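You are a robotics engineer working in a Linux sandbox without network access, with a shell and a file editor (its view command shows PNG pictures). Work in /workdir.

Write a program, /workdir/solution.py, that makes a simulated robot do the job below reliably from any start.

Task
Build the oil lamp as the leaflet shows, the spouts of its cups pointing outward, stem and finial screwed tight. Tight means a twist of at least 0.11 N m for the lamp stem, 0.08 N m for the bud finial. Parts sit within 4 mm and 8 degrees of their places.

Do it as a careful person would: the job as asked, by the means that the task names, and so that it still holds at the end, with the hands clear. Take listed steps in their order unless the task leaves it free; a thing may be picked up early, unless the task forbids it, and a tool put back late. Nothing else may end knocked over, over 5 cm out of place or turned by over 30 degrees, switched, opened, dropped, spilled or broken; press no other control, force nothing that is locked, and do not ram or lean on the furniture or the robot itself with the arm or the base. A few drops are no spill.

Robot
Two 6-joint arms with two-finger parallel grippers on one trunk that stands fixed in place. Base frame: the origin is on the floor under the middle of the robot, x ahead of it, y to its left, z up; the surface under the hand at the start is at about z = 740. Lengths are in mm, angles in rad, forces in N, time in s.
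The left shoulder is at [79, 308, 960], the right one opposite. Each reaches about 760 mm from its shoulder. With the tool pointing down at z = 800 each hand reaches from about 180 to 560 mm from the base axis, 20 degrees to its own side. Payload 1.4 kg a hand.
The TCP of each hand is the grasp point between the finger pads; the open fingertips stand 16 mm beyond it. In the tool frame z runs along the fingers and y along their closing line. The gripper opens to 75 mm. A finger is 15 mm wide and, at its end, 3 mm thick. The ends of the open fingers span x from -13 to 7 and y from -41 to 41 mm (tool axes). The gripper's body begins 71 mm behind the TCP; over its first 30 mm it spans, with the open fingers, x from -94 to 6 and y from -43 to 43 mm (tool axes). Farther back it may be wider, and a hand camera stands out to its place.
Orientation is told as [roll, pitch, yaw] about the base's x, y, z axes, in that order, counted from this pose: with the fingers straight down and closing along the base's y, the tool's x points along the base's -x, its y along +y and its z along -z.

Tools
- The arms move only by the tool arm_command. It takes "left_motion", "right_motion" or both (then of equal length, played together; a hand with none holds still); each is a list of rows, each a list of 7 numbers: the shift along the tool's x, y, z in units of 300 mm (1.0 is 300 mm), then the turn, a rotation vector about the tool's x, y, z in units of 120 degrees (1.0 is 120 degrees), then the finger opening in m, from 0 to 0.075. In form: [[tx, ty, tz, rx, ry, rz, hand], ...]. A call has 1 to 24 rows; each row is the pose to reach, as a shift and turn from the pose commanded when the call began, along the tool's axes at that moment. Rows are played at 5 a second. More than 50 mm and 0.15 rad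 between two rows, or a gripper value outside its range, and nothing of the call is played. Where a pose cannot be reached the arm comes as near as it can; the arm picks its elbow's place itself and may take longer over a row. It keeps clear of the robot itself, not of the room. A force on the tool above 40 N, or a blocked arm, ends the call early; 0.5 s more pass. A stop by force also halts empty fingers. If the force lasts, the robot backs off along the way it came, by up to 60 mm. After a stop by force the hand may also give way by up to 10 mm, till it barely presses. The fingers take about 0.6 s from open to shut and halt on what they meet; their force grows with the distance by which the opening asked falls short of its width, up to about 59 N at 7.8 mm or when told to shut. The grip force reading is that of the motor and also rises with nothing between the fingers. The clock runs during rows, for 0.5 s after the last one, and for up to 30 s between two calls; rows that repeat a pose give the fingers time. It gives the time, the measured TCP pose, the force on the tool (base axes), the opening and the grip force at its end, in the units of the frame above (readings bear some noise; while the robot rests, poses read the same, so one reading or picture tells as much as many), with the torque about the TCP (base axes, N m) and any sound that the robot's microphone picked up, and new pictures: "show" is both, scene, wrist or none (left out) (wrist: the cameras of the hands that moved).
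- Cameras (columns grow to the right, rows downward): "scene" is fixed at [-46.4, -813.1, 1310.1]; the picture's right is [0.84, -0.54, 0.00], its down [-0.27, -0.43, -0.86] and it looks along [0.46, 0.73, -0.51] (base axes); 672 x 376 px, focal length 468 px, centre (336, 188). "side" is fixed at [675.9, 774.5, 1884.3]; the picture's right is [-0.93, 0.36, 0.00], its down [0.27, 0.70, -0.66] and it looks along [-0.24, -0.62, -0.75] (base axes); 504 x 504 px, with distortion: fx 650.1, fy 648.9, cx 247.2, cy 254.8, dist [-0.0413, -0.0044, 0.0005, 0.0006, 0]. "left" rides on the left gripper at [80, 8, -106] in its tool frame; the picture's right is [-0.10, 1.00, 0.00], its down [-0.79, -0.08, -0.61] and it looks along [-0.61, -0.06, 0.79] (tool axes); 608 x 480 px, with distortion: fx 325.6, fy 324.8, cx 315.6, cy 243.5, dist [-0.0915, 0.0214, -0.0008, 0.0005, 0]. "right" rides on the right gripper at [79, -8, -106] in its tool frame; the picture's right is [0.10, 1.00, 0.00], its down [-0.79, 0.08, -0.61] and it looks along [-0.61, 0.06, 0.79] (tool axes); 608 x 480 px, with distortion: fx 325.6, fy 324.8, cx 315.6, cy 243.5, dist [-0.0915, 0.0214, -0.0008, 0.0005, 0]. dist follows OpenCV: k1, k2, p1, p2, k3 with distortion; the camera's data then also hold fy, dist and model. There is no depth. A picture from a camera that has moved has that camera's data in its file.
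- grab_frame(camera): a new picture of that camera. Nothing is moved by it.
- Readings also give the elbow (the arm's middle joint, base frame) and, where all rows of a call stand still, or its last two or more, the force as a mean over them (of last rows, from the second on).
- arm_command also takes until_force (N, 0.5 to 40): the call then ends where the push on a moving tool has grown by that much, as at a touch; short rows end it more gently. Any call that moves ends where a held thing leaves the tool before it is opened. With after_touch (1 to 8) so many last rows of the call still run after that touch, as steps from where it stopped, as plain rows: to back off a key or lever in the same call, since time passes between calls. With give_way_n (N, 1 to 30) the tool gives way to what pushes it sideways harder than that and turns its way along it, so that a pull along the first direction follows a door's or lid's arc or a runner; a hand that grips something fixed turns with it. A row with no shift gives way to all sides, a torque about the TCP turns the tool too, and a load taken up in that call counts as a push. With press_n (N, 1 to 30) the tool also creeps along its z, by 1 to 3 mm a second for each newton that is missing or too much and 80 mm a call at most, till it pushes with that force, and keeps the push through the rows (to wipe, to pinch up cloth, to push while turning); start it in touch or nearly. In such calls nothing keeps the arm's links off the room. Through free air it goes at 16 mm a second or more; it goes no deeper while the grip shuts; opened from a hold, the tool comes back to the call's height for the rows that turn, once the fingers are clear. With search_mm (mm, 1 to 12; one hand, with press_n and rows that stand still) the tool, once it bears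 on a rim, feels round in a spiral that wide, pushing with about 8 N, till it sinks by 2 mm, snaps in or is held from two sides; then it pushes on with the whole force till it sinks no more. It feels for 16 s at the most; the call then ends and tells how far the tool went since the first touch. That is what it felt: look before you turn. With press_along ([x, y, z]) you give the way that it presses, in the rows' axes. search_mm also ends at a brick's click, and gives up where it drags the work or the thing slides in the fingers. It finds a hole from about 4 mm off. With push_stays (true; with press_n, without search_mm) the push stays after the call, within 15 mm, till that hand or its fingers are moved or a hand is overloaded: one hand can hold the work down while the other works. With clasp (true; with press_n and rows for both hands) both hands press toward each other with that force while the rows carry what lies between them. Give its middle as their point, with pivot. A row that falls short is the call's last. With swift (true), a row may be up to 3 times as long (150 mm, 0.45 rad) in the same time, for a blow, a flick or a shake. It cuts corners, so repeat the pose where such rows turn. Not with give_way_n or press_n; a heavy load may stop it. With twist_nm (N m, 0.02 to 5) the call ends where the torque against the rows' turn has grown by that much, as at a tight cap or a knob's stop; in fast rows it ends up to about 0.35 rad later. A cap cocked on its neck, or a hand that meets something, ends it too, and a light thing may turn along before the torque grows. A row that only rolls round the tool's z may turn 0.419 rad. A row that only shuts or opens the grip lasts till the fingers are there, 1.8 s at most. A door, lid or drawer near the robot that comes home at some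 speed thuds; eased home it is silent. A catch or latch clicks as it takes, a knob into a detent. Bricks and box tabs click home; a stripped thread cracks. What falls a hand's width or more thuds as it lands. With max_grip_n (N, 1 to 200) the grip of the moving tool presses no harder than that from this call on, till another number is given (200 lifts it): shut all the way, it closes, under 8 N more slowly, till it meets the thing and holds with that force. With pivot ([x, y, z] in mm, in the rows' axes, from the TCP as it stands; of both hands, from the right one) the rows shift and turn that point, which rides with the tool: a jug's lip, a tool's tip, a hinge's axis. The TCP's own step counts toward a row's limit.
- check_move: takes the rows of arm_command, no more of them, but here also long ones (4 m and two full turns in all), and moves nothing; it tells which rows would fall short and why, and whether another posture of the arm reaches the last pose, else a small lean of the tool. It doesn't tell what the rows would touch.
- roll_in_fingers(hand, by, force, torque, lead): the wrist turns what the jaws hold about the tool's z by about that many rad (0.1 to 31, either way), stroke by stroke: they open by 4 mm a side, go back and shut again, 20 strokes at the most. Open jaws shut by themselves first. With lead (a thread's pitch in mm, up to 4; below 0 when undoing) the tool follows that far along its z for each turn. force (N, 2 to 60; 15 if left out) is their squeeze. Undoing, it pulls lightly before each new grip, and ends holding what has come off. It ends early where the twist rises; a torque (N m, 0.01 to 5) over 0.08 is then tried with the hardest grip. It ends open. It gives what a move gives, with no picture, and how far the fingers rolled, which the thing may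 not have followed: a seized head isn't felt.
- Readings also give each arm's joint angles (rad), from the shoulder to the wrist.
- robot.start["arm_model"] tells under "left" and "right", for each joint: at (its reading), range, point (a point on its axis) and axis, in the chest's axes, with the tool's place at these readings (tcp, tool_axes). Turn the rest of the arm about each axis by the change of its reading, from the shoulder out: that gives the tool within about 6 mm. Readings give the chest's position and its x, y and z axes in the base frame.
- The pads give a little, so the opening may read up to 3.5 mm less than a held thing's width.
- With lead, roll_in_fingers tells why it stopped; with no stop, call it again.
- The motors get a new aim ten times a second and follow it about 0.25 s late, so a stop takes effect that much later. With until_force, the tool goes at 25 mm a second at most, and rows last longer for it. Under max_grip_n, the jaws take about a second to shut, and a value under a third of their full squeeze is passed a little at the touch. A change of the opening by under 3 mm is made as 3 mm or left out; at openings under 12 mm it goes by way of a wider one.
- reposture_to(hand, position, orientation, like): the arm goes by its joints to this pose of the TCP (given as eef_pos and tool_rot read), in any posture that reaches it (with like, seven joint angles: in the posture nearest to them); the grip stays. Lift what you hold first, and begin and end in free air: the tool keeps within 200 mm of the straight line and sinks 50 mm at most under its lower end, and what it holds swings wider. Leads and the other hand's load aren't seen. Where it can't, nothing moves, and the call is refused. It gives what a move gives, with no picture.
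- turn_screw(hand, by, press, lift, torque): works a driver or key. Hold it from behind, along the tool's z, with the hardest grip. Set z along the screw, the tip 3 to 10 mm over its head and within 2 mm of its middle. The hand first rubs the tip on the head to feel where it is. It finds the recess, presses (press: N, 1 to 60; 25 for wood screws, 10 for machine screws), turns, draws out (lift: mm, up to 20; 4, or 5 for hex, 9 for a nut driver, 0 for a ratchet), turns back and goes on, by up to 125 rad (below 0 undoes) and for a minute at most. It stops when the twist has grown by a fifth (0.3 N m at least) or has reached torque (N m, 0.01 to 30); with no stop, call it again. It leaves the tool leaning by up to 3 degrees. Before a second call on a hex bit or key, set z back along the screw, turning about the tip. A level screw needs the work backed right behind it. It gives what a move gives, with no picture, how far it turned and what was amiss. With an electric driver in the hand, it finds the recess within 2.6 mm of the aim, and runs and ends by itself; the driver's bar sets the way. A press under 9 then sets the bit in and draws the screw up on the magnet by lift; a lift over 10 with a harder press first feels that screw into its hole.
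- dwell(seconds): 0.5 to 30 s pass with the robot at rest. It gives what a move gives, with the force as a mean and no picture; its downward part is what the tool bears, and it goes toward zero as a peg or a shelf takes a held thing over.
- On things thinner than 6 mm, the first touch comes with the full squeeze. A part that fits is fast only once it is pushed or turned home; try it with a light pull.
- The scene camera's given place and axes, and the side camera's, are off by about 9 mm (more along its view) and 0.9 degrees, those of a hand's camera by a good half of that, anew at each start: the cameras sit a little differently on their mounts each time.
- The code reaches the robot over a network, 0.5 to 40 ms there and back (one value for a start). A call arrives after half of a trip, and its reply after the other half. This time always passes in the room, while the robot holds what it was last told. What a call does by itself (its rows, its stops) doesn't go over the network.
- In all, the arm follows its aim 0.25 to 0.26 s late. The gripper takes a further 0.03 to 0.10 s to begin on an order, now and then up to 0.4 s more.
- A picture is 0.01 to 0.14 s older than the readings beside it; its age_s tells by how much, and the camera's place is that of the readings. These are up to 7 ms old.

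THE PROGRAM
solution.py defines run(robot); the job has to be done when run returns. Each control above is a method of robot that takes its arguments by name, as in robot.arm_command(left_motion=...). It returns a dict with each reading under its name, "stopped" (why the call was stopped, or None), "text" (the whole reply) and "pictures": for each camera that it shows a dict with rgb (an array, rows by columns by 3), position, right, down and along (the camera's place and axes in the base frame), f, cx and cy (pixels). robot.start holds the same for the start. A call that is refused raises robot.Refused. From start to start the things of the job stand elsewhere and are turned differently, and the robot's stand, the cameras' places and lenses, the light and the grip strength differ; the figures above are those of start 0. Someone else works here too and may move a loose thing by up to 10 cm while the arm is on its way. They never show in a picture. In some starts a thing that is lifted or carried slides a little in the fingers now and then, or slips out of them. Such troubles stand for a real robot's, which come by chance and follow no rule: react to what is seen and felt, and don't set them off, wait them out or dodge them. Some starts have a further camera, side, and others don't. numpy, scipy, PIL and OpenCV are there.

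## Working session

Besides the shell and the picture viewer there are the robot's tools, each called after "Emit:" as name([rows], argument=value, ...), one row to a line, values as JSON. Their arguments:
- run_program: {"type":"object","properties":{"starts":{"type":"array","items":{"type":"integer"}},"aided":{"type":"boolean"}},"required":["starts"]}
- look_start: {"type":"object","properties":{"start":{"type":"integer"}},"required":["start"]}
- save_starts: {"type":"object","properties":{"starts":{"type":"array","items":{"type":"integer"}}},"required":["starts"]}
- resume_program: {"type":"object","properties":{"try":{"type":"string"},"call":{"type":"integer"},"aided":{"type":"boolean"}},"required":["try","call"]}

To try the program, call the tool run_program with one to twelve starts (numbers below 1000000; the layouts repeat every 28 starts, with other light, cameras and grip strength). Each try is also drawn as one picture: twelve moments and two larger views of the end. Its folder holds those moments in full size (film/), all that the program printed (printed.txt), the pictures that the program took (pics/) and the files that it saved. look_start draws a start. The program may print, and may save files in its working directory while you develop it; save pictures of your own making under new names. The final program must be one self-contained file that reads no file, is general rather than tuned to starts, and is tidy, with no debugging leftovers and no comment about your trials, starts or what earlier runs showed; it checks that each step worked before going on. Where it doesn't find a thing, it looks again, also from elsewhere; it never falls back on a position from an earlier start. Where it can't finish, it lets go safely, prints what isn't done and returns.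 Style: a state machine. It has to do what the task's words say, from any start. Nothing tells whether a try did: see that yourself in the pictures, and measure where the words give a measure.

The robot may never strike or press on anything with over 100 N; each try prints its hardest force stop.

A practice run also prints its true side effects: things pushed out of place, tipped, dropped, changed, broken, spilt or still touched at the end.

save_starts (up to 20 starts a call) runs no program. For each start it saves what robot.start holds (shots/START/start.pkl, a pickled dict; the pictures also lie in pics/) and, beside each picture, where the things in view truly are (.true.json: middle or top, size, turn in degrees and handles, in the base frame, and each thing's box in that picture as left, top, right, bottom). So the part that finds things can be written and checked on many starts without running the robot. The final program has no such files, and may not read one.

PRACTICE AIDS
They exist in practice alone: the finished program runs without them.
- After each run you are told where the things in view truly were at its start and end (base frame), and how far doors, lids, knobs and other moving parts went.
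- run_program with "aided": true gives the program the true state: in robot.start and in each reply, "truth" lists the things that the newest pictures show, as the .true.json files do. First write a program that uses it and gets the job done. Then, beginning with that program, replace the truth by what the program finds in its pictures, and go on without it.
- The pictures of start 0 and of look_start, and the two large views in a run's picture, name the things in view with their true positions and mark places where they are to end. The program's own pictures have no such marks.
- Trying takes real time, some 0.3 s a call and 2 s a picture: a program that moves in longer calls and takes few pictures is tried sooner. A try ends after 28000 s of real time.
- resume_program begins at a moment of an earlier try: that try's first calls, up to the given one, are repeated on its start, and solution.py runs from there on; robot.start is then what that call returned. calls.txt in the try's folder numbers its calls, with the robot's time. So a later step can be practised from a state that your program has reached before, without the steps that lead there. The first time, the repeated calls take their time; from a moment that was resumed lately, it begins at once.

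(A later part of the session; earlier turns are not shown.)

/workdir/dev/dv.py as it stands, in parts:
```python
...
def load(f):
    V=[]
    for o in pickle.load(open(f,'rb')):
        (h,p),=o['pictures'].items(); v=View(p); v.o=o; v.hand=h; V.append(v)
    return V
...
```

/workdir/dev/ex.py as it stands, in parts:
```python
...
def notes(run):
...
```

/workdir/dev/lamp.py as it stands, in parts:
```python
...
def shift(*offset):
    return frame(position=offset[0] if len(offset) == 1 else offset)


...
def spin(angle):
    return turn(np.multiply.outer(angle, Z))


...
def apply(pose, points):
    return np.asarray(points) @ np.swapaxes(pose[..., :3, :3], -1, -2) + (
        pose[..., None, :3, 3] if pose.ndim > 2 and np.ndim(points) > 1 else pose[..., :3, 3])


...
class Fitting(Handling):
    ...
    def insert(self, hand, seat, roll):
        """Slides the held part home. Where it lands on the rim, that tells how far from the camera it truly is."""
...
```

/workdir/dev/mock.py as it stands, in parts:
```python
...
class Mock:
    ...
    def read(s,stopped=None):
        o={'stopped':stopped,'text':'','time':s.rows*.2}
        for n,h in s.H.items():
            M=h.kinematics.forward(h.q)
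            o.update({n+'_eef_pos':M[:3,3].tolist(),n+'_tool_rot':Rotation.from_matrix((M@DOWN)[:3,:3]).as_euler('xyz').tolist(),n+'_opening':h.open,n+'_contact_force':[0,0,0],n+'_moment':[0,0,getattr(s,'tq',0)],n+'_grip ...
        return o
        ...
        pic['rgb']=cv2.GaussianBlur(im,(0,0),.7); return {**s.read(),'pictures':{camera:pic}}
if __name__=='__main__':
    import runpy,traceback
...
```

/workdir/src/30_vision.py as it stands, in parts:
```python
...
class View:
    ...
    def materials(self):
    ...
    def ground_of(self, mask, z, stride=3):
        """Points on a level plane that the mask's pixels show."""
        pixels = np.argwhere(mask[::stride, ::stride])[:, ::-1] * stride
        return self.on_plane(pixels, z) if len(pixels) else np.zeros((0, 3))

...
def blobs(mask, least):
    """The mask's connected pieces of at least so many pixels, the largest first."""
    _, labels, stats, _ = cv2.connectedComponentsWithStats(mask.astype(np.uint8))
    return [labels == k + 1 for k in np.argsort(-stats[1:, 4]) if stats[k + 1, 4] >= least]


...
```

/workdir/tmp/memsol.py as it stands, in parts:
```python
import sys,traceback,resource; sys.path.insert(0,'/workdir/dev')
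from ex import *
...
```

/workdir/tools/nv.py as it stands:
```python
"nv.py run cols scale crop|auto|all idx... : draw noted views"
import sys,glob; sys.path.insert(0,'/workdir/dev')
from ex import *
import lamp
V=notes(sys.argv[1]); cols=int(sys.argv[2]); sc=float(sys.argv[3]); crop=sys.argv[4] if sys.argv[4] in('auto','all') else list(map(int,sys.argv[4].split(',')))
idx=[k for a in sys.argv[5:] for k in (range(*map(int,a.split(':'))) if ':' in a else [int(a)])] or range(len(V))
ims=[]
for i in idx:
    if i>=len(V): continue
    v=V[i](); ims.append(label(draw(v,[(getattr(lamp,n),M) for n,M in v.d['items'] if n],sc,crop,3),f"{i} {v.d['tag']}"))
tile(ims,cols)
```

View /workdir/tmp/a.png

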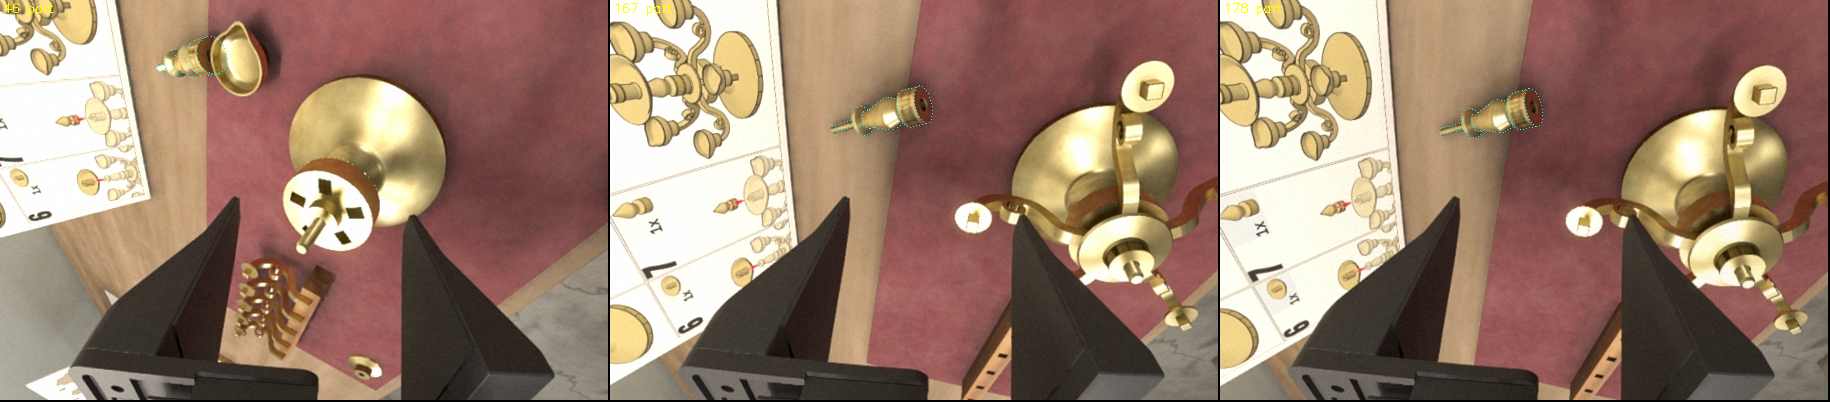

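```bash
cd /workdir && cat dev/ex.py; cat src/15_dev.py; grep -n "^[0-9]*s board\|site " runs/048_start187/out.txt | tail -3; cat src/40_hand.py
```

```text
"helpers for aided experiments"
from dv import *
def P(p,yaw=0,tilt=0,az=None):
    az=yaw if az is None else az
    return shift(p)@turn(-tilt*DEG*toward(np.array((az+90)*DEG)))@spin(yaw*DEG)@DOWN
def tr(o,name): return [t for t in o.get('truth') or [] if name in t['name']]
def aim_at(h,target,dist,yaw,tilt,az=None):
    R=P([0,0,0],yaw,tilt,az); c=R@h.mount()
    return shift(np.array(target)-c[:3,3]-dist*unit(c[:3,2]-0.25*c[:3,1]))@R
def goto(h,M,hold=2):
    q,r=h.joints_for(M)
    if r<0.0: raise Interrupted(f'unreachable {M[:3,3]}')
    h.sync(); h.follow(q[None],hold=hold)
def finger_fit(h,v):
    b=v.blockers; v.blockers=[]
    f=fit(v,b[0][0],v.tool,freedom([4,4,6],.6*DEG,h.mount()),searches=2); v.blockers=b
    return (h,inv(v.pose)@f.pose,whitening(f.information,freedom(.3,.2*DEG))),f.score
def base_pose(p): return shift(p[0],p[1],BOARD)@spin(p[2])
def fmt(M): s=step_of(M); return f'{s[:3]} {s[3:]/DEG}'
def quick_cal(h,place,n=10):
    S=[];F=[];places=[np.array(place,float)]; c=np.array([*place[:2],800]); az=heading(c-h.shoulder)/DEG; rng=np.random.default_rng(0); k=0
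    while len(S)<n and k<300:
        k+=1; M=aim_at(h,c,rng.uniform(230,300),az+rng.uniform(-100,100),rng.uniform(-8,25),az+rng.uniform(-60,60))
        if h.joints_for(M)[1]<0.05 or M[2,3]<895: continue
        goto(h,M); v=h.look()
        if len(F)<3:
            f,sc=finger_fit(h,v); F.append(f); print('finger',sc,fmt(inv(h.given_mount)@inv(f[1])))
            places=calibrate([h],S,F,places); h.locate(v)
        g=base_pose(places[0]); w=1 if len(S)>2 else 3
        f=fit(v,BASE,g,freedom(4*w,1*DEG*w,shift(0,0,50)),searches=2); print('base',f.score,f.count,fmt(inv(g)@f.pose))
        if f.score>0.4:
            S.append((h,0,v.joints,inv(v.pose)@f.pose,whitening(f.information,freedom(.5,.15*DEG,inv(f.pose)@v.tool))))
            t=time.time(); places=calibrate([h],S,F,places)
    print('errors',h.errors[:6]/DEG,h.errors[6:9],h.errors[9:]/DEG,places,time.time()-t)
    return places[0]
def setup(robot,cal,start=27):
    now=robot.start; robot.start=pickle.load(open(f'/workdir/shots/{start}/start.pkl','rb'))
    h=Hand(robot,'left'); h.other=Hand(robot,'right'); robot.start=now; h.reply=h.other.reply=now
    h.errors,p,_,_=pickle.load(open(cal,'rb')); h.aim=h.joints
    h.asked=h.reading('opening') if h.reading('gripper_force')<8 else 0
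    return h,p
LOG=[]
def keep(v,tag,**kw):
    LOG.append(dict(tag=tag,pic=dict(rgb=v.rgb,f=v.focal[0],fy=v.focal[1],cx=v.middle[0]+.5,cy=v.middle[1]+.5,dist=v.dist,right=v.given[:3,0],down=v.given[:3,1],along=v.given[:3,2],position=v.given[:3,3]),pose=v.pose,tool=v.tool,opening=v.opening,**kw))
    pickle.dump(LOG,open('views.pkl','wb'))
def views(f):
    V=[]
    for d in pickle.load(open(f,'rb')):
        v=View(d['pic'],d['pose']); v.tool=d['tool']; v.opening=d['opening']; v.last_row=345; v.blockers=[(finger_shape(v.opening),v.tool)]; v.d=d; V.append(v)
    return V
def settle(h,M,n=4,tol=0.7):
    for i in range(n):
        e=step_of(inv(M)@h.tool); print('   settle',e[:3],e[3:]/DEG)
        if norm(e[:3])<tol and norm(e[3:])<0.012: break
        if i==n-1: break
        d=h.joints_for(M)[0]-h.joints; off=h.aim-h.joints
        lead=np.where(abs(d)>0.003,np.where(off*np.sign(d)>0.8*h.DRAG,off,np.sign(d)*h.DRAG*0.9),off-d)
        h.play((h.joints+d+lead)[None],1)
def show(o,h,tag=''): print(tag,{k:v for k,v in o.items() if k not in('text','pictures','truth') and not k.startswith(('left','right','chest'))},'tool',h.tool[:3,3],'F',o['left_contact_force'],o['left_moment'],'open',o['left_opening'],o['left_gripper_force'])
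class Rig:
    def __init__(s,h,B,shape,H,name,seat):
        s.h,s.B,s.shape,s.H,s.name,s.seat=h,B,shape,H,name,seat; s.extra=[]
    def see(s,tag=None,hs=.4):
        h=s.h; v=h.look(); o=[(sh,s.B@M) for sh,M in s.extra]
        f=fit(v,BASE,s.B,freedom(2,[.3*DEG,.3*DEG,1.5*DEG],shift(0,0,70)),[(s.shape,v.tool@s.H)]+o); s.B=f.pose
        g=fit(v,s.shape,v.tool@s.H,freedom(hs,1*DEG),[(BASE,s.B)]+o); s.H=inv(v.tool)@g.pose
        e=step_of(inv(s.B@s.seat)@g.pose)
        if tag: keep(v,tag,items=[(s.name,g.pose),('BASE',s.B)]); print(f'  {tag} sc {f.score:.2f} {g.score:.2f} rel',e[:3],e[3:]/DEG,'H',s.H[:3,3],'B',s.B[:3,3],round(heading(s.B[:3,0])/DEG,1))
        return e
    def goal(s,d,yaw=0): return s.B@s.seat@shift(d)@spin(yaw*DEG)@inv(s.H)
def tipjac(h,tip):
    q=h.joints; T0=h.tool; J=h.kinematics.jacobian(q+h.deviation(q)); w=T0[:3,:3]@J[3:]; v=T0[:3,:3]@J[:3]+np.cross(w.T,tip-T0[:3,3]).T
    return v,w
BREAK=np.array([.007,.026,.016,.0125,.011,.0125])
def align(g,tip,depth,off=(0,0),tol=.45,yaw=True,n=8,say=True):
    h=g.h; extra=np.zeros(6); last=None; log=[]
    rest=h.joints; h.play(rest[None],0)
    for i in range(n):
        g.see(); Pp=h.tool@g.H; S=g.B@g.seat; t=apply(Pp,tip); m=apply(S,np.add(tip,[*off,depth])); v,w=tipjac(h,t)
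        ya=step_of(S@inv(Pp))[5] if yaw else 0
        x=np.linalg.solve(np.r_[v,w[2:]][:,[1,3,4,5]],np.r_[m-t,ya]); height=t[2]-m[2]
        err=(v[:,3:5]@x[1:3])[:2]; log.append(f'({err[0]:.1f},{err[1]:.1f},{ya/DEG:.1f},h{height:.1f})')
        if norm(err)<tol and abs(ya)<1*DEG or i==n-1: break
        d=np.r_[0,0,0,x[1:]]; d[abs(d)<[1,1,1,.0013,.0013,.008]]=0
        if last is not None:
            stuck=(last*d>0)&(abs(d)>.6*abs(last)); extra[stuck]+=.002; extra[last*d<0]=np.maximum(extra[last*d<0]-.001,-.003)
        last=d; q=h.joints; q[:3]=rest[:3]
        h.play(np.array([q+d+np.sign(d)*(BREAK+extra)]*2+[q+d]),0)
    if say: print('  align',*log)
    return height,v
def lower(g,height,v,by=3):
    h=g.h; a=h.aim.copy(); s=-np.sign(v[2,1]); q=h.joints
    aims=np.tile(a,(4,1)); aims[:,1]=q[1]+s*np.linspace(.015,.02+(height+by)/abs(v[2,1]),4)
    h.play(aims,1)
def body_room(M):
    W=apply(M,np.array([[0,0,0],[-20,0,-45],[-44,0,-90],[-44,0,-166],[-44,0,-230],[87,0,-116]])); r=np.array([7,35,50,24,5,-8])
    d=np.stack([W[...,0]-174,W[...,2]-880],-1); box=norm(np.maximum(d,0))+np.minimum(d.max(-1),0)-r
    sh=np.hypot(norm(abs(W[...,:2])-[60,300]),np.maximum(W[...,2]-993,0))-r-70
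    return np.minimum(box,sh).min(-1)
def notes(run):
    import glob
    f=open((glob.glob(f'/workdir/runs/{run}*')+glob.glob(f'/workdir/mock/{run}'))[0]+'/notes.pkl','rb'); out=[]
    def mk(d):
        v=View({**d['pic'],'rgb':cv2.imdecode(d['pic']['jpg'],1)},d['pose']); v.tool=d['tool']; v.joints=d['joints']; v.opening=d['opening']; v.last_row=345; v.blockers=[(finger_shape(v.opening),v.tool)]; v.d=d; return v
    while True:
        try: d=pickle.load(f)
        except EOFError: return out
        out.append(lambda d=d: mk(d))
def bench27(robot,cls):
    now=robot.start; robot.start=pickle.load(open('/workdir/shots/27/start.pkl','rb')); w=cls(robot); robot.start=now
    for h in w.hands: h.reply=now; h.aim=h.joints; h.asked=h.reading('opening') if h.reading('gripper_force')<8 else 0
    w.hands[0].errors,p,_,_=pickle.load(open('/workdir/tmp/cal27.pkl','rb')); w.away={w.hands[1]}; w.hands=w.hands[:1]
    b=w.bench; b.lamp=Part(BASES,base_pose(p)); b.board=shift(p[0]-10,p[1],749)@spin(p[2]); w.site=Site(p,p)
    b.fitted=[Part(ARMS,shift(19.5,0,HUB_TOP)@turn(2*DEG*Y))]
    b.loose=[Part(ARMS,b.board@M) for M in RACK_SEATS[1:]]
    def put(k,x,y,az=0,lean=0): b.loose.append(Part(k,k.resting(spin(az*DEG)@turn(Y*lean*DEG),np.array([x-5,y-2,749.]))))
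    put(COLLARS,239,289); put(STEMS,237,44,129.7,92.7); put(FINIALS,418,-39,30,90); put(DISHES,434,-201)
    for x,y,a in((328,-64,114),(386,-342,20),(240,-226,-63),(501,88,64),(246,-39,-84)): put(CUPS,x,y,a)
    b.clutter=np.array([[560+h*.45,y,740+h] for y in range(-250,250,10) for h in range(0,300,10)],float)
    return w
class FakeRobot:
    def __init__(s,start): s.start=start
def survey(s,run='030'):
    st,D=pickle.load(open(f'/workdir/runs/{run}_start{s}/survey.pkl','rb')); R=FakeRobot(st); H={n:Hand(R,n) for n in('left','right')}; V=[]
    for d in D:
        v=H[d['hand']].view_of({**d['pic'],'rgb':cv2.imdecode(d['pic']['rgb'],1)}); v.truth=d['truth']; v.hand=H[d['hand']]; V.append(v)
    return R,H,V
def compare(w,s):
    import truth
    T=truth.things(s%28); L=list(w.bench.loose); key={'arm':'lamp arm','cup':'oil cup','collar':'locking collar','dish':'top dish','stem':'lamp stem','finial':'bud finial'}
    for p in sorted(L,key=lambda p:p.kind.name):
        t=min((t for t in T if t['name']==key[p.kind.name]),key=lambda t:norm(p.middle-t['centre']),default=None)
        if t: print('CMP',p.kind.name,f'{p.merit:.2f}',p.middle.round(),'off',(p.middle-t['centre']).round(),'lean',round(lean_of(p.pose)/DEG),t['tilt'],'yaw',round(heading(p.pose[:3,0])/DEG),t['yaw'])
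    print('CMP missing',[w.missing(k) for k in LEAFLET_ORDER],'board',place_of(w.bench.board)/[1,1,DEG],'base',w.places[-1]/[1,1,DEG],[t['centre'] for t in T if 'base' in t['name']])
def verdict(robot):
    T=[]
    for c in ('scene','side','left','right'):
        try: r=robot.grab_frame(camera=c)
        except Exception: continue
        for t in r.get('truth') or []:
            if not any(o['name']==t['name'] and o['centre']==t['centre'] for o in T): T.append(t)
    ref=[t for t in T if t['name'] in('oil lamp base','locking collar','lamp stem')]
    if not ref: return print('VERDICT none')
    c=np.array(sorted(ref,key=lambda t:t['name'][0]!='o')[0]['centre']); out={}
    for t in T:
        d=np.array(t['centre'])-c
        if any(k in t['name'] for k in('lamp','cup','collar','dish','finial')): out.setdefault(t['name'].split()[-1],[]).append(f"r{norm(d[:2]):.0f}z{t['centre'][2]:.0f}"+(f"y{wrap(t['yaw']*DEG-heading(d))/DEG:.0f}" if 'cup' in t['name'] else '')+(f"t{t['tilt']:.0f}" if t['tilt']>2.5 else ''))
    print('VERDICT',c[:2],'; '.join(f"{k} {' '.join(v)}" for k,v in sorted(out.items())))
NOTES = []  #DEV
def note(tag, view, items, *values):  #DEV
    import pickle, time  #DEV
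    np.set_printoptions(precision=2, suppress=True, linewidth=200)  #DEV
    def text(v):  #DEV
        if isinstance(v, np.ndarray) and v.shape == (6,): return f"{v[:3]}{v[3:] / DEG}".replace("  ", " ")  #DEV
        return f"{v:.2f}" if isinstance(v, (float, np.floating)) else str([int(x) for x in v]) if isinstance(v, list) and v and isinstance(v[0], np.integer) else str(v)  #DEV
    mark = ""  #DEV
    if view is not None:  #DEV
        mark = f"#{len(NOTES)}"; NOTES.append(0)  #DEV
        names = {id(v): k for k, v in globals().items() if isinstance(v, Shape)}  #DEV
        pic = dict(jpg=cv2.imencode(".jpg", view.rgb, [cv2.IMWRITE_JPEG_QUALITY, 97, cv2.IMWRITE_JPEG_SAMPLING_FACTOR, cv2.IMWRITE_JPEG_SAMPLING_FACTOR_444])[1], f=view.focal[0], fy=view.focal[1], cx=view.middle[0] + .5, cy=view.middle[1] + .5, dist=view.dist, right=view.given[:3, 0], down=view.given[:3, 1], along=view.given[:3, 2], position=view.given[:3, 3])  #DEV
        with open("notes.pkl", "ab") as f: pickle.dump(dict(tag=tag, pic=pic, pose=view.pose, tool=view.tool, joints=view.joints, opening=view.opening, items=[(names.get(id(s)), M) for s, M in items]), f)  #DEV
    print(f"{time.process_time():.0f}s {tag}{mark}", *map(text, values))  #DEV
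76:42s board [ 433.98 -367.01 749. ][ 0.   0.  -45.36] [ 757.58 -411.93 740. ][ 17.86 19.37 -84.01]
78:42s board [ 433.98 -367.01 749. ][ 0.   0.  -45.36] [ 772.72 -410.39 740. ][ 17.86 19.37 -84.01]
82:48s site [ 441.84 -374.98  749.  ] [ 441.84 -374.98  749.  ] 1.40 1.40
# ---------------------------------------------------------------------------------------------
# One arm: kinematics, calibration and moves
# ---------------------------------------------------------------------------------------------

OPEN = 75.0
CAMERA_SEAT = np.array([79.45, 7.75, -105.45])
STIFFNESS = np.repeat([60e3, 10e3], 3)
ERROR_SPREAD = np.r_[np.array([0.6, 0.8, 0.8, 3, 2, 3]) * DEG, 5, 5, 7, [0.5 * DEG] * 3,
                     np.array([0.05, 0.1, 0.3, 0.3]) * DEG, 2, 2, 2]
ELBOW_PACE = 0.1
FINE = np.array([np.inf, np.inf, np.inf, 0.0013, 0.0015, 0.008])


class Kinematics:
    """Forward and closed-form inverse kinematics of the six moving joints."""

    def __init__(self, model, chest):
        moving = np.flatnonzero(np.diff(model["range"])[:, 0] > 0)
        self.at, self.range = np.array(model["at"])[moving], np.array(model["range"])[moving]
        self.points, self.axes = np.array(model["point"])[moving] + chest, unit(np.array(model["axis"])[moving])
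        self.home = frame(Rotation.from_matrix(np.transpose(model["tool_axes"])).as_matrix(), model["tcp"] + chest)
        along = np.linalg.lstsq(np.c_[self.axes[4], -self.axes[5]], self.points[5] - self.points[4], rcond=None)[0]
        wrist = self.points[4] + along[0] * self.axes[4]
        self.wrist = apply(inv(self.home), wrist)
        self.offset = norm((self.points[1] - self.points[0])[:2])
        self.links = norm(np.diff(np.r_[self.points[1:4], [wrist]], axis=0))
        at_home = self.angles(self.home)[0]
        self.sense = np.sign(np.diag(wrap(self.angles(self.forward(self.at + 0.02 * np.eye(6)))[0] - at_home)))
        self.zero = self.at - self.sense * at_home

    def chain(self, joints):
        """How each link has moved from home."""
        moves = [np.eye(4)]
        for point, axis, angle in zip(self.points, self.axes, np.moveaxis(joints - self.at, -1, 0)):
            moves.append(moves[-1] @ turn(np.multiply.outer(angle, axis), point))
        return moves[1:]

    def forward(self, joints):
        return self.chain(joints)[-1] @ self.home

    def jacobian(self, joints):
        """Small step of the tool, in its own frame, for each joint's turn."""
        return step_of(inv(self.forward(joints)) @ self.forward(joints + 1e-5 * np.eye(6))).T / 1e-5

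    def weight(self, joints):
        """Rough torque of gravity on each joint, in N m."""
        moves = self.chain(joints)
        middles = [self.points[0], self.points[1:3].mean(0), self.points[2:4].mean(0), self.points[4], self.points[5],
                   apply(self.home, [-40, 0, -95])]
        masses = [0, 1.5, 1.0, 0.45, 0.4, 0.7]
        return np.stack([sum(np.cross(apply(moves[k], middles[k]) - apply(moves[j], self.points[j]),
                                      -9.81e-3 * masses[k] * Z) * (moves[j][..., :3, :3] @ self.axes[j])
                             for k in range(j, 6)).sum(-1) for j in range(6)], -1)

    def angles(self, tool):
        upper, fore, short = self.links
        wrist = apply(tool, self.wrist) - [*self.points[0, :2], self.points[1, 2]]
        azimuth = heading(wrist)
        out, side = toward(azimuth), toward(azimuth + np.pi / 2)
        pitch = np.arctan2(tool[..., 2, 2], (tool[..., :3, 2] * out).sum(-1))
        far = norm(wrist[..., :2]) - self.offset - short * np.cos(pitch)
        high = wrist[..., 2] - short * np.sin(pitch)
        span = np.hypot(far, high)
        elbow = np.arccos(np.clip((span ** 2 - upper ** 2 - fore ** 2) / (2 * upper * fore), -1, 1))
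        shoulder = np.arctan2(high, far) + np.arctan2(fore * np.sin(elbow), upper + fore * np.cos(elbow))
        top = np.multiply.outer(np.cos(pitch), Z) - np.sin(pitch)[..., None] * out
        roll = np.arctan2((top * tool[..., :3, 1]).sum(-1), -(top * tool[..., :3, 0]).sum(-1))
        swing = np.arcsin(np.clip((tool[..., :3, 2] * side).sum(-1), -1, 1))
        return np.stack([azimuth, shoulder, elbow, wrap(shoulder - elbow - pitch), swing, roll], -1), upper + fore - span

    def inverse(self, tool):
        """Joints for a tool pose, and how far they stay from their limits (below 0: out of reach)."""
        angles, slack = self.angles(tool)
        joints = self.zero + self.sense * angles
        room = np.minimum(joints - self.range[:, 0], self.range[:, 1] - joints).min(-1)
        return joints, np.minimum(room, slack / 100)


class Interrupted(Exception):
    """A step did not go as planned."""


class OutOfReach(Interrupted):
    """An arm could not get to a pose."""


class Resisted(Interrupted):
    """A turn has met the twist at which it was to stop."""


class Hand:
    """An arm with its gripper and camera. Poses are true ones, as far as the calibration knows."""

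    def __init__(self, robot, name):
        self.robot, self.name = robot, name
        self.kinematics = Kinematics(robot.start["arm_model"][name], np.array(robot.start["chest position"]))
        self.shoulder = self.kinematics.points[0] * [1, 1, 0]
        self.take(robot.start)
        tool, camera = self.kinematics.forward(self.joints), View(robot.start["pictures"][name]).given
        self.given_mount = frame((inv(tool) @ camera)[:3, :3], CAMERA_SEAT * [1, np.sign(self.shoulder[1]), 1])
        self.camera_bias = camera @ inv(tool @ self.given_mount)
        self.middle = self.kinematics.inverse(shift(self.shoulder + [330, 0, 930]) @ DOWN)[0]
        self.errors, self.trim = np.zeros(len(ERROR_SPREAD)), np.zeros(3)
        self.lags = np.array([[-7, -21, -13, -10, -8, -9], [6, 14, 7, 8, 8, 9]]) / 1000
        self.taps = np.full((2, 6), 0.019)
        self.aim = self.joints
        self.synced = self.calibrated = False
        self.asked = OPEN
        self.partner = self.part = self.held = self.width = self.match = None

    # Calibration. The errors are the joints' zeros (6), the camera's seat (6), the sag of joints 2 to 5 (4),
    # and how far the TCP is from its reading in the middle of the working range (3).

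    def deviation(self, joints, errors=None):
        errors = self.errors if errors is None else errors
        return errors[:6] + np.r_[0, errors[12:16], 0] * self.kinematics.weight(joints)

    def mount(self, errors=None):
        return self.given_mount @ nudge((self.errors if errors is None else errors)[6:12])

    def trim_for(self, errors):
        read, bent = self.kinematics.forward(self.middle + np.outer([0, 1], errors[:6]))[:, :3, 3]
        return read - bent + errors[16:]

    def tool_at(self, joints, errors=None):
        trim = self.trim if errors is None else self.trim_for(errors)
        return shift(trim) @ self.kinematics.forward(joints + self.deviation(joints, errors))

    def joints_for(self, tool):
        joints, room = self.kinematics.inverse(shift(-self.trim) @ tool)
        joints = joints - self.deviation(joints)
        limits = self.kinematics.range
        return joints, np.minimum(room, np.minimum(joints - limits[:, 0], limits[:, 1] - joints).min(-1))

    def strain(self, tools):
        """Cost of tool poses near the joints' limits or the robot's stand; infinite beyond them."""
        room = self.joints_for(tools)[1]
        balls = apply(tools, [[0, 0, 0], [-20, 0, -45], [-44, 0, -90], [-44, 0, -166], [-44, 0, -230], [87, 0, -116]])
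        over = np.stack([balls[..., 0], abs(balls[..., 1]), balls[..., 2]], -1) - [174, 435, 880]
        stand = norm(np.maximum(over, 0)) + np.minimum(over.max(-1), 0)
        shoulder = np.hypot(norm((balls - self.shoulder)[..., :2]), np.maximum(balls[..., 2] - 993, 0)) - 70
        other_arm = norm((balls - self.shoulder * [1, -1, 1])[..., :2]) - 110
        gap = (np.min([stand, shoulder, other_arm], 0) - [7, 35, 50, 24, 5, -8]).min(-1)
        cost = np.maximum(1 - room / 0.25, 0) ** 2 + 2 * np.maximum(1 - gap / 35, 0) ** 2
        return np.where((room > 0.03) & (gap > 0), cost, np.inf)

    # Readings

    def reading(self, what):
        return self.reply[f"{self.name}_{what}"]

    def take(self, reply):
        self.reply = reply
        axes = Rotation.from_euler("xyz", self.reading("tool_rot")).as_matrix()
        self.joints = self.kinematics.inverse(frame(axes, self.reading("eef_pos")) @ DOWN)[0]

    @property
    def tool(self):
        return self.tool_at(self.joints)

    def look(self):
        """A picture. As it is older than its readings, it counts only once the arm has come to rest."""
        for _ in range(6):
            time.sleep(0.15)
            before, view = self.tool, View(self.robot.grab_frame(camera=self.name)["pictures"][self.name])
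            self.joints = self.kinematics.inverse(inv(self.camera_bias) @ view.given @ inv(self.given_mount))[0]
            if norm(step_of(inv(before) @ self.tool) * np.repeat([1, 200], 3)) < 1:
                break
            note("    moving", None, [], step_of(inv(before) @ self.tool))  #DEV
        view.hand, view.joints, view.opening, view.last_row = self, self.joints, self.reading("opening"), 345
        self.locate(view)
        return view

    def locate(self, view):
        view.tool = self.tool_at(view.joints)
        view.pose = view.tool @ self.mount()
        view.blockers = [(finger_shape(view.opening), view.tool)]

    # Moves

    def command(self, steps, **options):
        """Plays small steps (n x 6) from the commanded pose, which a stop or a shortfall resets for both arms."""
        rows = np.c_[steps / np.repeat([300, 120 * DEG], 3), np.full(len(steps), self.asked / 1000)]
        self.take(self.robot.arm_command(**{self.name + "_motion": rows.tolist()}, **options))
        short = [key for key in self.reply if "out of reach" in key]
        if self.reply["stopped"] or short:
            for hand in (self, self.partner):
                hand.take(self.reply)
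                hand.aim, hand.synced = hand.joints, False
            if not self.reply["stopped"]:
                return OutOfReach(short[0])
            resisted = "twist_nm" in options and any(word in self.reply["stopped"] for word in ("twist", "torque"))
            return (Resisted if resisted else Interrupted)(self.reply["stopped"])

    def sync(self):
        """Makes the commanded pose known again, which needs free air. Till then the measured pose stands for it."""
        if not self.synced:
            self.aim, pose = self.joints, self.kinematics.forward(self.joints)
            with contextlib.suppress(self.robot.Refused):
                self.take(self.robot.reposture_to(
                    hand=self.name, position=pose[:3, 3].tolist(),
                    orientation=Rotation.from_matrix((pose @ DOWN)[:3, :3]).as_euler("xyz").tolist(),
                    like=list(self.reading("joint angles"))))
                self.synced = True

    def play(self, aims, hold=1, **options):
        """Leads the motors through these joint angles."""
        aims = np.r_[aims, np.tile(aims[-1], (hold, 1))]
        for first in range(0, len(aims), 24):
            part = aims[first:first + 24]
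            steps = step_of(inv(self.kinematics.forward(self.aim)) @ self.kinematics.forward(part))
            trouble = self.command(steps, **options)
            if trouble:
                raise trouble
            self.aim = part[-1]

    def bearing(self, joints):
        """The aim at which the motors would hold these joint angles under the held part, were there no friction."""
        if not self.part:
            return joints
        middle = apply(self.held, self.part.kind.shape.centre)
        heights = apply(self.kinematics.forward(joints + 1e-5 * np.eye(7, 6)), middle)[:, 2]
        return joints + self.part.kind.weight * (heights[:6] - heights[6]) / 1e-5 / STIFFNESS

    def follow(self, path, pace=40.0, hold=1, **options):
        """Runs along joint angles, with the aim ahead of each joint by what its friction takes."""
        path = np.r_[[self.joints], path]
        lead, aims = self.aim - self.bearing(self.joints), [self.aim]
        for before, after in zip(path, path[1:]):
            lead = np.clip(lead + 4 * (after - before), *self.lags)
            goal = np.clip(self.bearing(after) + lead, *(self.kinematics.range + [0.01, -0.01]).T)
            between = np.linspace(aims[-1], goal, 9)
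            poses = self.kinematics.forward(between)
            steps = step_of(inv(poses[:-1]) @ poses[1:])
            count = max(8 * norm(steps[:, :3]).max() / pace, 8 * norm(steps[:, 3:]).max() / 0.14,
                        abs(goal - aims[-1])[2] / ELBOW_PACE)
            aims += list(np.linspace(aims[-1], goal, int(count) + 2)[1:])
        self.play(np.array(aims[1:]), hold, **options)
        with open("moves.pkl", "ab") as f: __import__("pickle").dump((self.name, path, np.array(aims), self.joints, hold, self.part and self.part.kind.name), f)  #DEV
        return lead

    def line(self, tool, pace=15.0, hold=1, touching=False):
        """Moves the tool straight to a pose; in free air it learns how far the joints lag."""
        start, before = self.tool, self.joints
        step = step_of(inv(start) @ tool)
        count = int(max(norm(step[:3]) / pace, norm(step[3:]) / 0.12)) + 1
        joints, room = self.joints_for(start @ nudge(np.linspace(0, 1, count + 1)[1:, None] * step))
        if room.min() < -0.005:
            raise OutOfReach("out of reach")
        lead = self.follow(joints, 45.0, hold)
        if not touching:
            learnt = (self.lags == lead) & (abs(self.joints - before) > 0.008)
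            self.lags += 0.4 * learnt * np.clip(self.aim - self.bearing(self.joints) - lead, -0.008, 0.008)

    def creep(self, step):
        """Turns the sticky wrist joints by a small step, with short taps whose strength it learns."""
        goal = self.joints + step
        for _ in range(9):
            before = self.joints
            off = (goal - before).clip(-0.05, 0.05) * (abs(goal - before) > FINE)
            if not off.any():
                break
            aim = np.r_[self.aim[:3], (self.bearing(before) + self.lags.mean(0))[3:]] + off
            way = (off > 0).astype(int), range(6)
            self.play(np.array([aim + np.sign(off) * (self.taps[way] + abs(off).clip(max=0.008)), aim]), 0)
            share = np.divide(self.joints - before, off, out=np.ones(6), where=off != 0)
            self.lags += 0.004 * np.sign(off) * (share < 0.3) * (self.taps[way] > 0.027)
            self.taps[way] = np.clip(self.taps[way] + 0.0015 * (share < 0.3) - 0.002 * (share > 1.7), 0.006, 0.035)
            note("    tap", None, [], off[3:] * 1000, (self.joints - before)[3:] * 1000, self.taps[way][3:] * 1000)  #DEV

    def relax(self):
        """Stops pushing: aims each joint at the middle of the play that its friction gives it."""
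        self.play((self.bearing(self.joints) + self.lags.mean(0))[None], 0)

    def grip(self, opening, **options):
        self.asked = float(np.clip(opening, 0, OPEN))
        self.command(np.zeros((2, 6)), **options)
        return self.reading("opening")


def calibrate(hands, sightings, fingers, places):
    """Fits the hands' errors and the base's places (x, y, turn) to what the cameras saw.

    A sighting is (hand, place's index, joints, base in the camera's frame, whitening matrix);
    fingers holds (hand, tool in the camera's frame, whitening matrix).
    """
    count = len(hands) * len(ERROR_SPREAD)
    seen = [[np.array(column) for column in zip(*(s[1:] for s in sightings if s[0] is hand))] for hand in hands]

    def misfit(values):
        errors, spots = values[:count].reshape(len(hands), -1) * ERROR_SPREAD, values[count:].reshape(-1, 3)
        bases = standing(spots)
        parts = [values[:count], (spots - np.reshape(places, (-1, 3))).ravel() * 0.01]
        for hand, error, data in zip(hands, errors, seen):
            parts += [white @ step_of(inv(local) @ inv(hand.mount(error))) for who, local, white in fingers if who is hand]
            if data:
                index, joints, local, white = data
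                off = step_of(inv(local) @ inv(hand.tool_at(joints, error) @ hand.mount(error)) @ bases[index])
                off = (white @ off[..., None])[..., 0]
                parts.append((off / (1 + (norm(off)[:, None] / 5) ** 2) ** 0.25).ravel())
        return np.concatenate(parts)

    start = np.r_[np.ravel([hand.errors / ERROR_SPREAD for hand in hands]), np.ravel(places)]
    values = least_squares(misfit, start, x_scale="jac", max_nfev=8).x
    for hand, errors in zip(hands, values[:count].reshape(len(hands), -1) * ERROR_SPREAD):
        hand.errors, hand.trim = errors, hand.trim_for(errors)
    return list(values[count:].reshape(-1, 3))


def whitening(information, slack):
    """Matrix that scales a fit's error to unit size, allowing for slack (modes) besides the picture's noise."""
    covariance = np.linalg.inv(information + 1e-6 * np.eye(6)) * 4 + slack @ slack.T
    return np.linalg.cholesky(np.linalg.inv(covariance)).T
```

```bash
cd /workdir && ls shots | wc -l; python - <<'E'
import json,glob,re,numpy as np
names=set()
for s in sorted(glob.glob('shots/*'),key=lambda x:int(x.split('/')[1])):
    T={}
    for f in glob.glob(s+'/pics/*.true.json'):
        d=json.load(open(f)); d=d if isinstance(d,list) else d.get('things') or list(d.values())[0]
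        for t in d: T[t['name']]=t; names.add(t['name'])
    l=[t for n,t in T.items() if 'leaf' in n or 'sheet' in n or 'instr' in n]; b=[t for n,t in T.items() if 'lamp base' in n]
    print(s,[(t.get('centre'),t.get('yaw'),t.get('size')) for t in l],[(t.get('centre'),t.get('yaw')) for t in b])
print(names)
E
for f in runs/04[5678]*/out.txt; do echo -n "$f "; grep "s board" $f | tail -1; done | python -c "
import sys,re,numpy as np
from scipy.spatial.transform import Rotation as R
for l in sys.stdin:
    v=list(map(float,re.findall(r'-?\d+\.\d*',l.split('board')[1]))) if 'board' in l else []
    if len(v)<12: print(l.strip()); continue
    a=np.radians(v[5]); d=np.array(v[6:8])-v[:2]; y=R.from_rotvec(np.radians(v[9:12])).as_matrix()[:,1]
    print(l.split('/')[1], int(l.split('/')[1].split('start')[1])%28, round(v[5]), round(d@[np.cos(a),np.sin(a)]),round(d@[-np.sin(a),np.cos(a)]), round(np.degrees(np.arctan2(y[1],y[0]))-90-v[5]),end=' | ')
"
```

```text
28
shots/0 [] [([375.0, -100.0, 805.0], -90.0)]
shots/1 [] [([475.0, 50.0, 805.0], -90.0)]
shots/2 [] [([425.0, 0.0, 805.0], -90.0)]
shots/3 [] [([475.0, 50.0, 805.0], -90.0)]
shots/4 [] [([475.0, -50.0, 805.0], -90.0)]
shots/5 [] []
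shots/6 [] [([525.0, 100.0, 805.0], -90.0)]
shots/7 [] [([425.0, 0.0, 805.0], -90.0)]
shots/8 [] [([425.0, 50.0, 805.0], -90.0)]
shots/9 [] [([375.0, 0.0, 805.0], -90.0)]
shots/10 [] [([475.0, -50.0, 805.0], -90.0)]
shots/11 [] [([425.0, -50.0, 805.0], -90.0)]
shots/12 [] [([425.0, 0.0, 805.0], -90.0)]
shots/13 [] [([425.0, -50.0, 805.0], -90.0)]
shots/14 [] [([425.0, -50.0, 805.0], -90.0)]
shots/15 [] [([475.0, 50.0, 805.0], -90.0)]
shots/16 [] [([475.0, -100.0, 805.0], -90.0)]
shots/17 [] [([475.0, -50.0, 805.0], -90.0)]
shots/18 [] []
shots/19 [] [([442.0, -371.0, 805.0], -135.0)]
shots/20 [] [([375.0, -50.0, 805.0], -90.0)]
shots/21 [] [([475.0, 50.0, 805.0], -90.0)]
shots/22 [] [([475.0, 100.0, 805.0], -90.0)]
shots/23 [] [([475.0, 50.0, 805.0], -90.0)]
shots/24 [] [([475.0, -50.0, 805.0], -90.0)]
shots/25 [] [([425.0, -100.0, 805.0], -90.0)]
shots/26 [] []
shots/27 [] [([375.0, 50.0, 805.0], -90.0)]
{'oil cup', 'red felt board', 'red pill case', 'locking collar', 'lamp arm', 'brass paperweight', 'bud finial', 'top dish', 'oil lamp base', 'lamp stem'}
046_start114 2 0 267 81 -11 | 046_start116 4 0 258 0 -10 | 046_start118 6 1 258 131 -9 | 046_start120 8 0 204 64 1 | 046_start121 9 0 266 -47 -13 | 046_start122 10 0 241 108 3 | 046_start123 11 -1 262 -107 3 | 046_start125 13 0 202 106 2 | 046_start126 14 0 271 28 2 | 046_start134 22 1 258 88 -8 | 047_start142 2 0 266 80 -10 | 047_start143 3 1 266 50 -7 | 047_start146 6 0 253 149 -9 | 047_start157 17 0 218 -126 6 | 047_start158 18 0 266 -5 4 | 047_start162 22 1 262 87 -8 | 047_start163 23 -6 167 42 6 | 047_start164 24 -1 227 142 -6 | 048_start168 0 -1 217 -4 0 | 048_start170 2 0 266 80 -10 | 048_start171 3 0 268 46 -7 | 048_start175 7 0 261 30 5 | 048_start183 15 1 234 127 -10 | 048_start186 18 0 273 -1 3 | 048_start187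 19 -45 269 211 -40 | 048_start191 23 0 196 92 -5 | 
```

```bash
cd /workdir && grep "s board" runs/048_start187/out.txt | cut -c1-110; for s in 47 75 103 131; do grep "s board" runs/*_start$s/out.txt | tail -1 | cut -c1-140; done; grep -n "explored\|lamp?\|base#" runs/048_start187/out.txt | head -34 | cut -c1-60; python tools/nv.py 048_start187 5 0.6 0,0,608,400 0 1 3 5 7 9 11 13 15 17 19 21 23 25 27
```

```text
19s board [ 432.99 -366.01 749. ][ 0.   0.  -45.36] [ 757.7 -409.82 740. ][ 17.86 19.37 -84.01]
19s board [ 432.99 -366.01 749. ][ 0.   0.  -45.36] [ 755.13 -409.55 740. ][ 17.86 19.37 -84.01]
20s board [ 433.12 -366.15 749. ][ 0.   0.  -45.36] [ 754.2 -411.76 740. ][ 17.86 19.37 -84.01]
21s board [ 433.12 -366.15 749. ][ 0.   0.  -45.36] [ 756.36 -411.84 740. ][ 17.86 19.37 -84.01]
23s board [ 433.67 -366.7  749. ][ 0.   0.  -45.36] [ 754.09 -411.82 740. ][ 17.86 19.37 -84.01]
25s board [ 433.86 -366.9  749. ][ 0.   0.  -45.36] [ 756.68 -411.84 740. ][ 17.86 19.37 -84.01]
26s board [ 433.88 -366.91 749. ][ 0.   0.  -45.36] [ 754.93 -411.75 740. ][ 17.86 19.37 -84.01]
33s board [ 433.88 -366.91 749. ][ 0.   0.  -45.36] [ 756.72 -411.82 740. ][ 17.86 19.37 -84.01]
33s board [ 433.88 -366.91 749. ][ 0.   0.  -45.36] [ 757.58 -411.82 740. ][ 17.86 19.37 -84.01]
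38s board [ 433.91 -366.95 749. ][ 0.   0.  -45.36] [ 757.58 -411.82 740. ][ 17.86 19.37 -84.01]
42s board [ 433.98 -367.01 749. ][ 0.   0.  -45.36] [ 757.58 -411.93 740. ][ 17.86 19.37 -84.01]
42s board [ 433.98 -367.01 749. ][ 0.   0.  -45.36] [ 772.72 -410.39 740. ][ 17.86 19.37 -84.01]
runs/037_start75/out.txt:114s board [ 435.59 -357.58 749. ][ 0.   0.  -44.38] [ 849.36 -375.04 740. ][ 16.19 20.22 -76.17]
28s board [ 433.86 -358.74 749. ][ 0.   0.  -44.23] [ 603.03 -547.64 740. ][ 8.42 23.  -39.63]
28s board [ 434.72 -358.68 749. ][ 0.   0.  -44.39] [ 613.63 -547.83 740. ][ 8.88 22.89 -41.75]
3:1s lamp?#0 0.07 325
5:1s lamp?#1 0 0
8:2s lamp?#2 0.70 352
10:3s base#3 right 0.62 459 [-3.28 -3.41 -0.22][-0.28 -0.5  
11:4s base#4 right 0.70 453 [ 2.2 -0.91 -0.58][-0.12 0.16 0.
13:5s base#5 right 0.73 375 [ 0.24 -0.84 -0.65][-0.05 0.14 -
14:5s base#6 right 0.66 461 [-3.  0.19 -0.34][ 0.5  0.43 -0.
16:6s base#7 right 0.67 375 [-0.51 1.27 -1.3 ][0.22 0.1 0.03
18:7s base#8 right 0.66 468 [-0.  -0.47 0.19][-0.25 0.19 -0.
20:7s base#9 right 0.66 461 [ 0.6  1.46 -0.45][-0.11 0.01 0.
23:9s base#10 left 0.71 251 [-25.6 -22.55 32.91][-5.14 4.39 
25:11s base#11 left 0.75 310 [-3.64 -4.72 3.19][-0.27 0.46 -
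27:12s base#12 left 0.72 311 [ 3.23 -2.15 3.13][-0.47 -0.01 
29:13s base#13 left 0.72 307 [ 2.46 -4.22 0.74][-0.16 0.36 -
30:15s base#14 left 0.73 249 [ -2.37 27.03 -31.72][ 3.06 0.8
33:16s base#15 left 0.72 306 [-2.27 -2.3 -0.51][-0.53 0.17 -
35:17s base#16 left 0.73 259 [-1.64 -0.32 2.99][-0.43 0.08 -
40:20s explored#18 left 132.59 2707.00 33 [5, 0, 1, 5, 1, 1]
47:21s explored#24 right 448.94 1278.66 0 [0, 0, 1, 5, 1, 1]
52:22s explored#28 right 169.70 2750.76 86 [0, 0, 1, 4, 1, 1
57:24s explored#32 right 1512.56 2903.66 93 [0, 0, 1, 4, 0, 
60:25s explored#33 right 931.57 2004.02 93 [0, 0, 1, 4, 0, 1
66:32s explored#38 right 460.95 1901.42 88 [0, 0, 1, 3, 0, 0
68:33s explored#39 right 198.11 1563.47 86 [0, 0, 1, 3, 0, 0
71:37s explored#41 right 181.73 1003.63 75 [0, 0, 1, 2, 0, 0
74:41s explored#43 right 104.87 840.83 72 [0, 0, 1, 1, 0, 0]
77:42s explored#44 right 83.20 634.73 63 [0, 0, 1, 1, 0, 0]
81:48s explored#47 right 41.41 225.35 26 [0, 0, 0, 0, 0, 0]
407:101s explored#168 right 875.23 606.30 0 [0, 0, 0, 0, 0, 
422:107s explored#174 right 864.07 616.04 0 [0, 0, 0, 0, 0, 
437:113s explored#179 right 858.05 583.36 0 [0, 0, 0, 0, 0, 
452:120s explored#185 right 861.27 608.46 0 [0, 0, 0, 0, 0, 
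468:126s explored#191 right 863.94 601.65 0 [0, 0, 0, 0, 0, 
482:132s explored#196 right 863.35 644.62 0 [0, 0, 0, 0, 0, 
```

View /workdir/tmp/a.png

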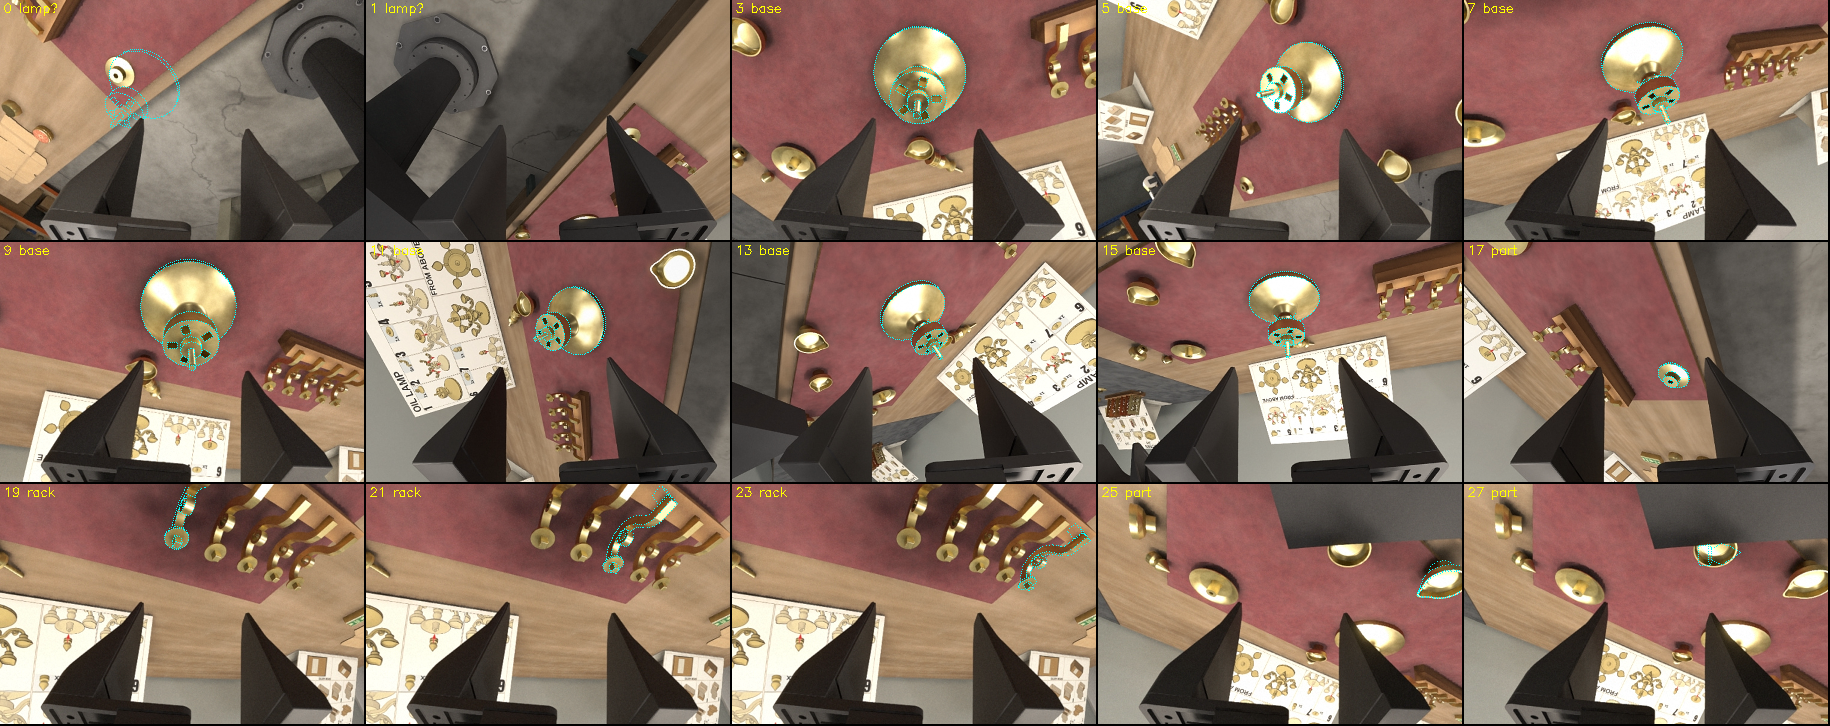

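```bash
cd /workdir/dev && grep -n "white" ../src/30_vision.py; cat > ../tmp/leaf.py <<'E'
import sys,re,glob
sys.path.insert(0,'/workdir/dev')
from ex import *
def paper_views(run):
    out=glob.glob(f'/workdir/runs/{run}*')[0]+'/out.txt'; L=open(out).read()
    L=L[:L.index(' site ')] if ' site ' in L else L
    v=list(map(float,re.findall(r'-?\d+\.\d*',[l for l in L.split('\n') if 's board' in l][-1].split('board')[1])))
    board=shift(*v[:3])@spin(v[5]*DEG)
    N=notes(run); idx=[int(k) for k in re.findall(r'(?:base|explored)#(\d+)',L)]
    return board,[(k,N[k]()) for k in idx]
if __name__=='__main__':
    board,V=paper_views(sys.argv[1]); tiles=[]
    for k,view in V:
        im=np.full((250,110,3),255,np.uint8)
        for blob in blobs(view.materials.white,500):
            p=apply(inv(board),view.ground_of(blob,TABLE)); p=p[(abs(p[:,:2]-[290,0])<[170,450]).all(1)]
            for x,y,_ in p: im[int(125-y/4),int((x-100)/4)]=(200,0,0)
        cv2.putText(im,str(k),(2,14),0,.5,(0,0,255)); im[:,15]=128; im[:,-1]=0; tiles.append(im)
    while len(tiles)%13: tiles.append(tiles[0]*0)
    cv2.imwrite('/workdir/tmp/a.png',np.vstack([np.hstack(tiles[i:i+13]) for i in range(0,len(tiles),13)]))
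E
python ../tmp/leaf.py 048_start187
```

```text
6:Materials = namedtuple("Materials", "felt white metal hidden")
77:        white = (light > 150) & (yellow < 0.13) & (red < 0.13)
81:        return Materials(*(mask & ~hidden for mask in (felt, white, metal)), hidden)
```

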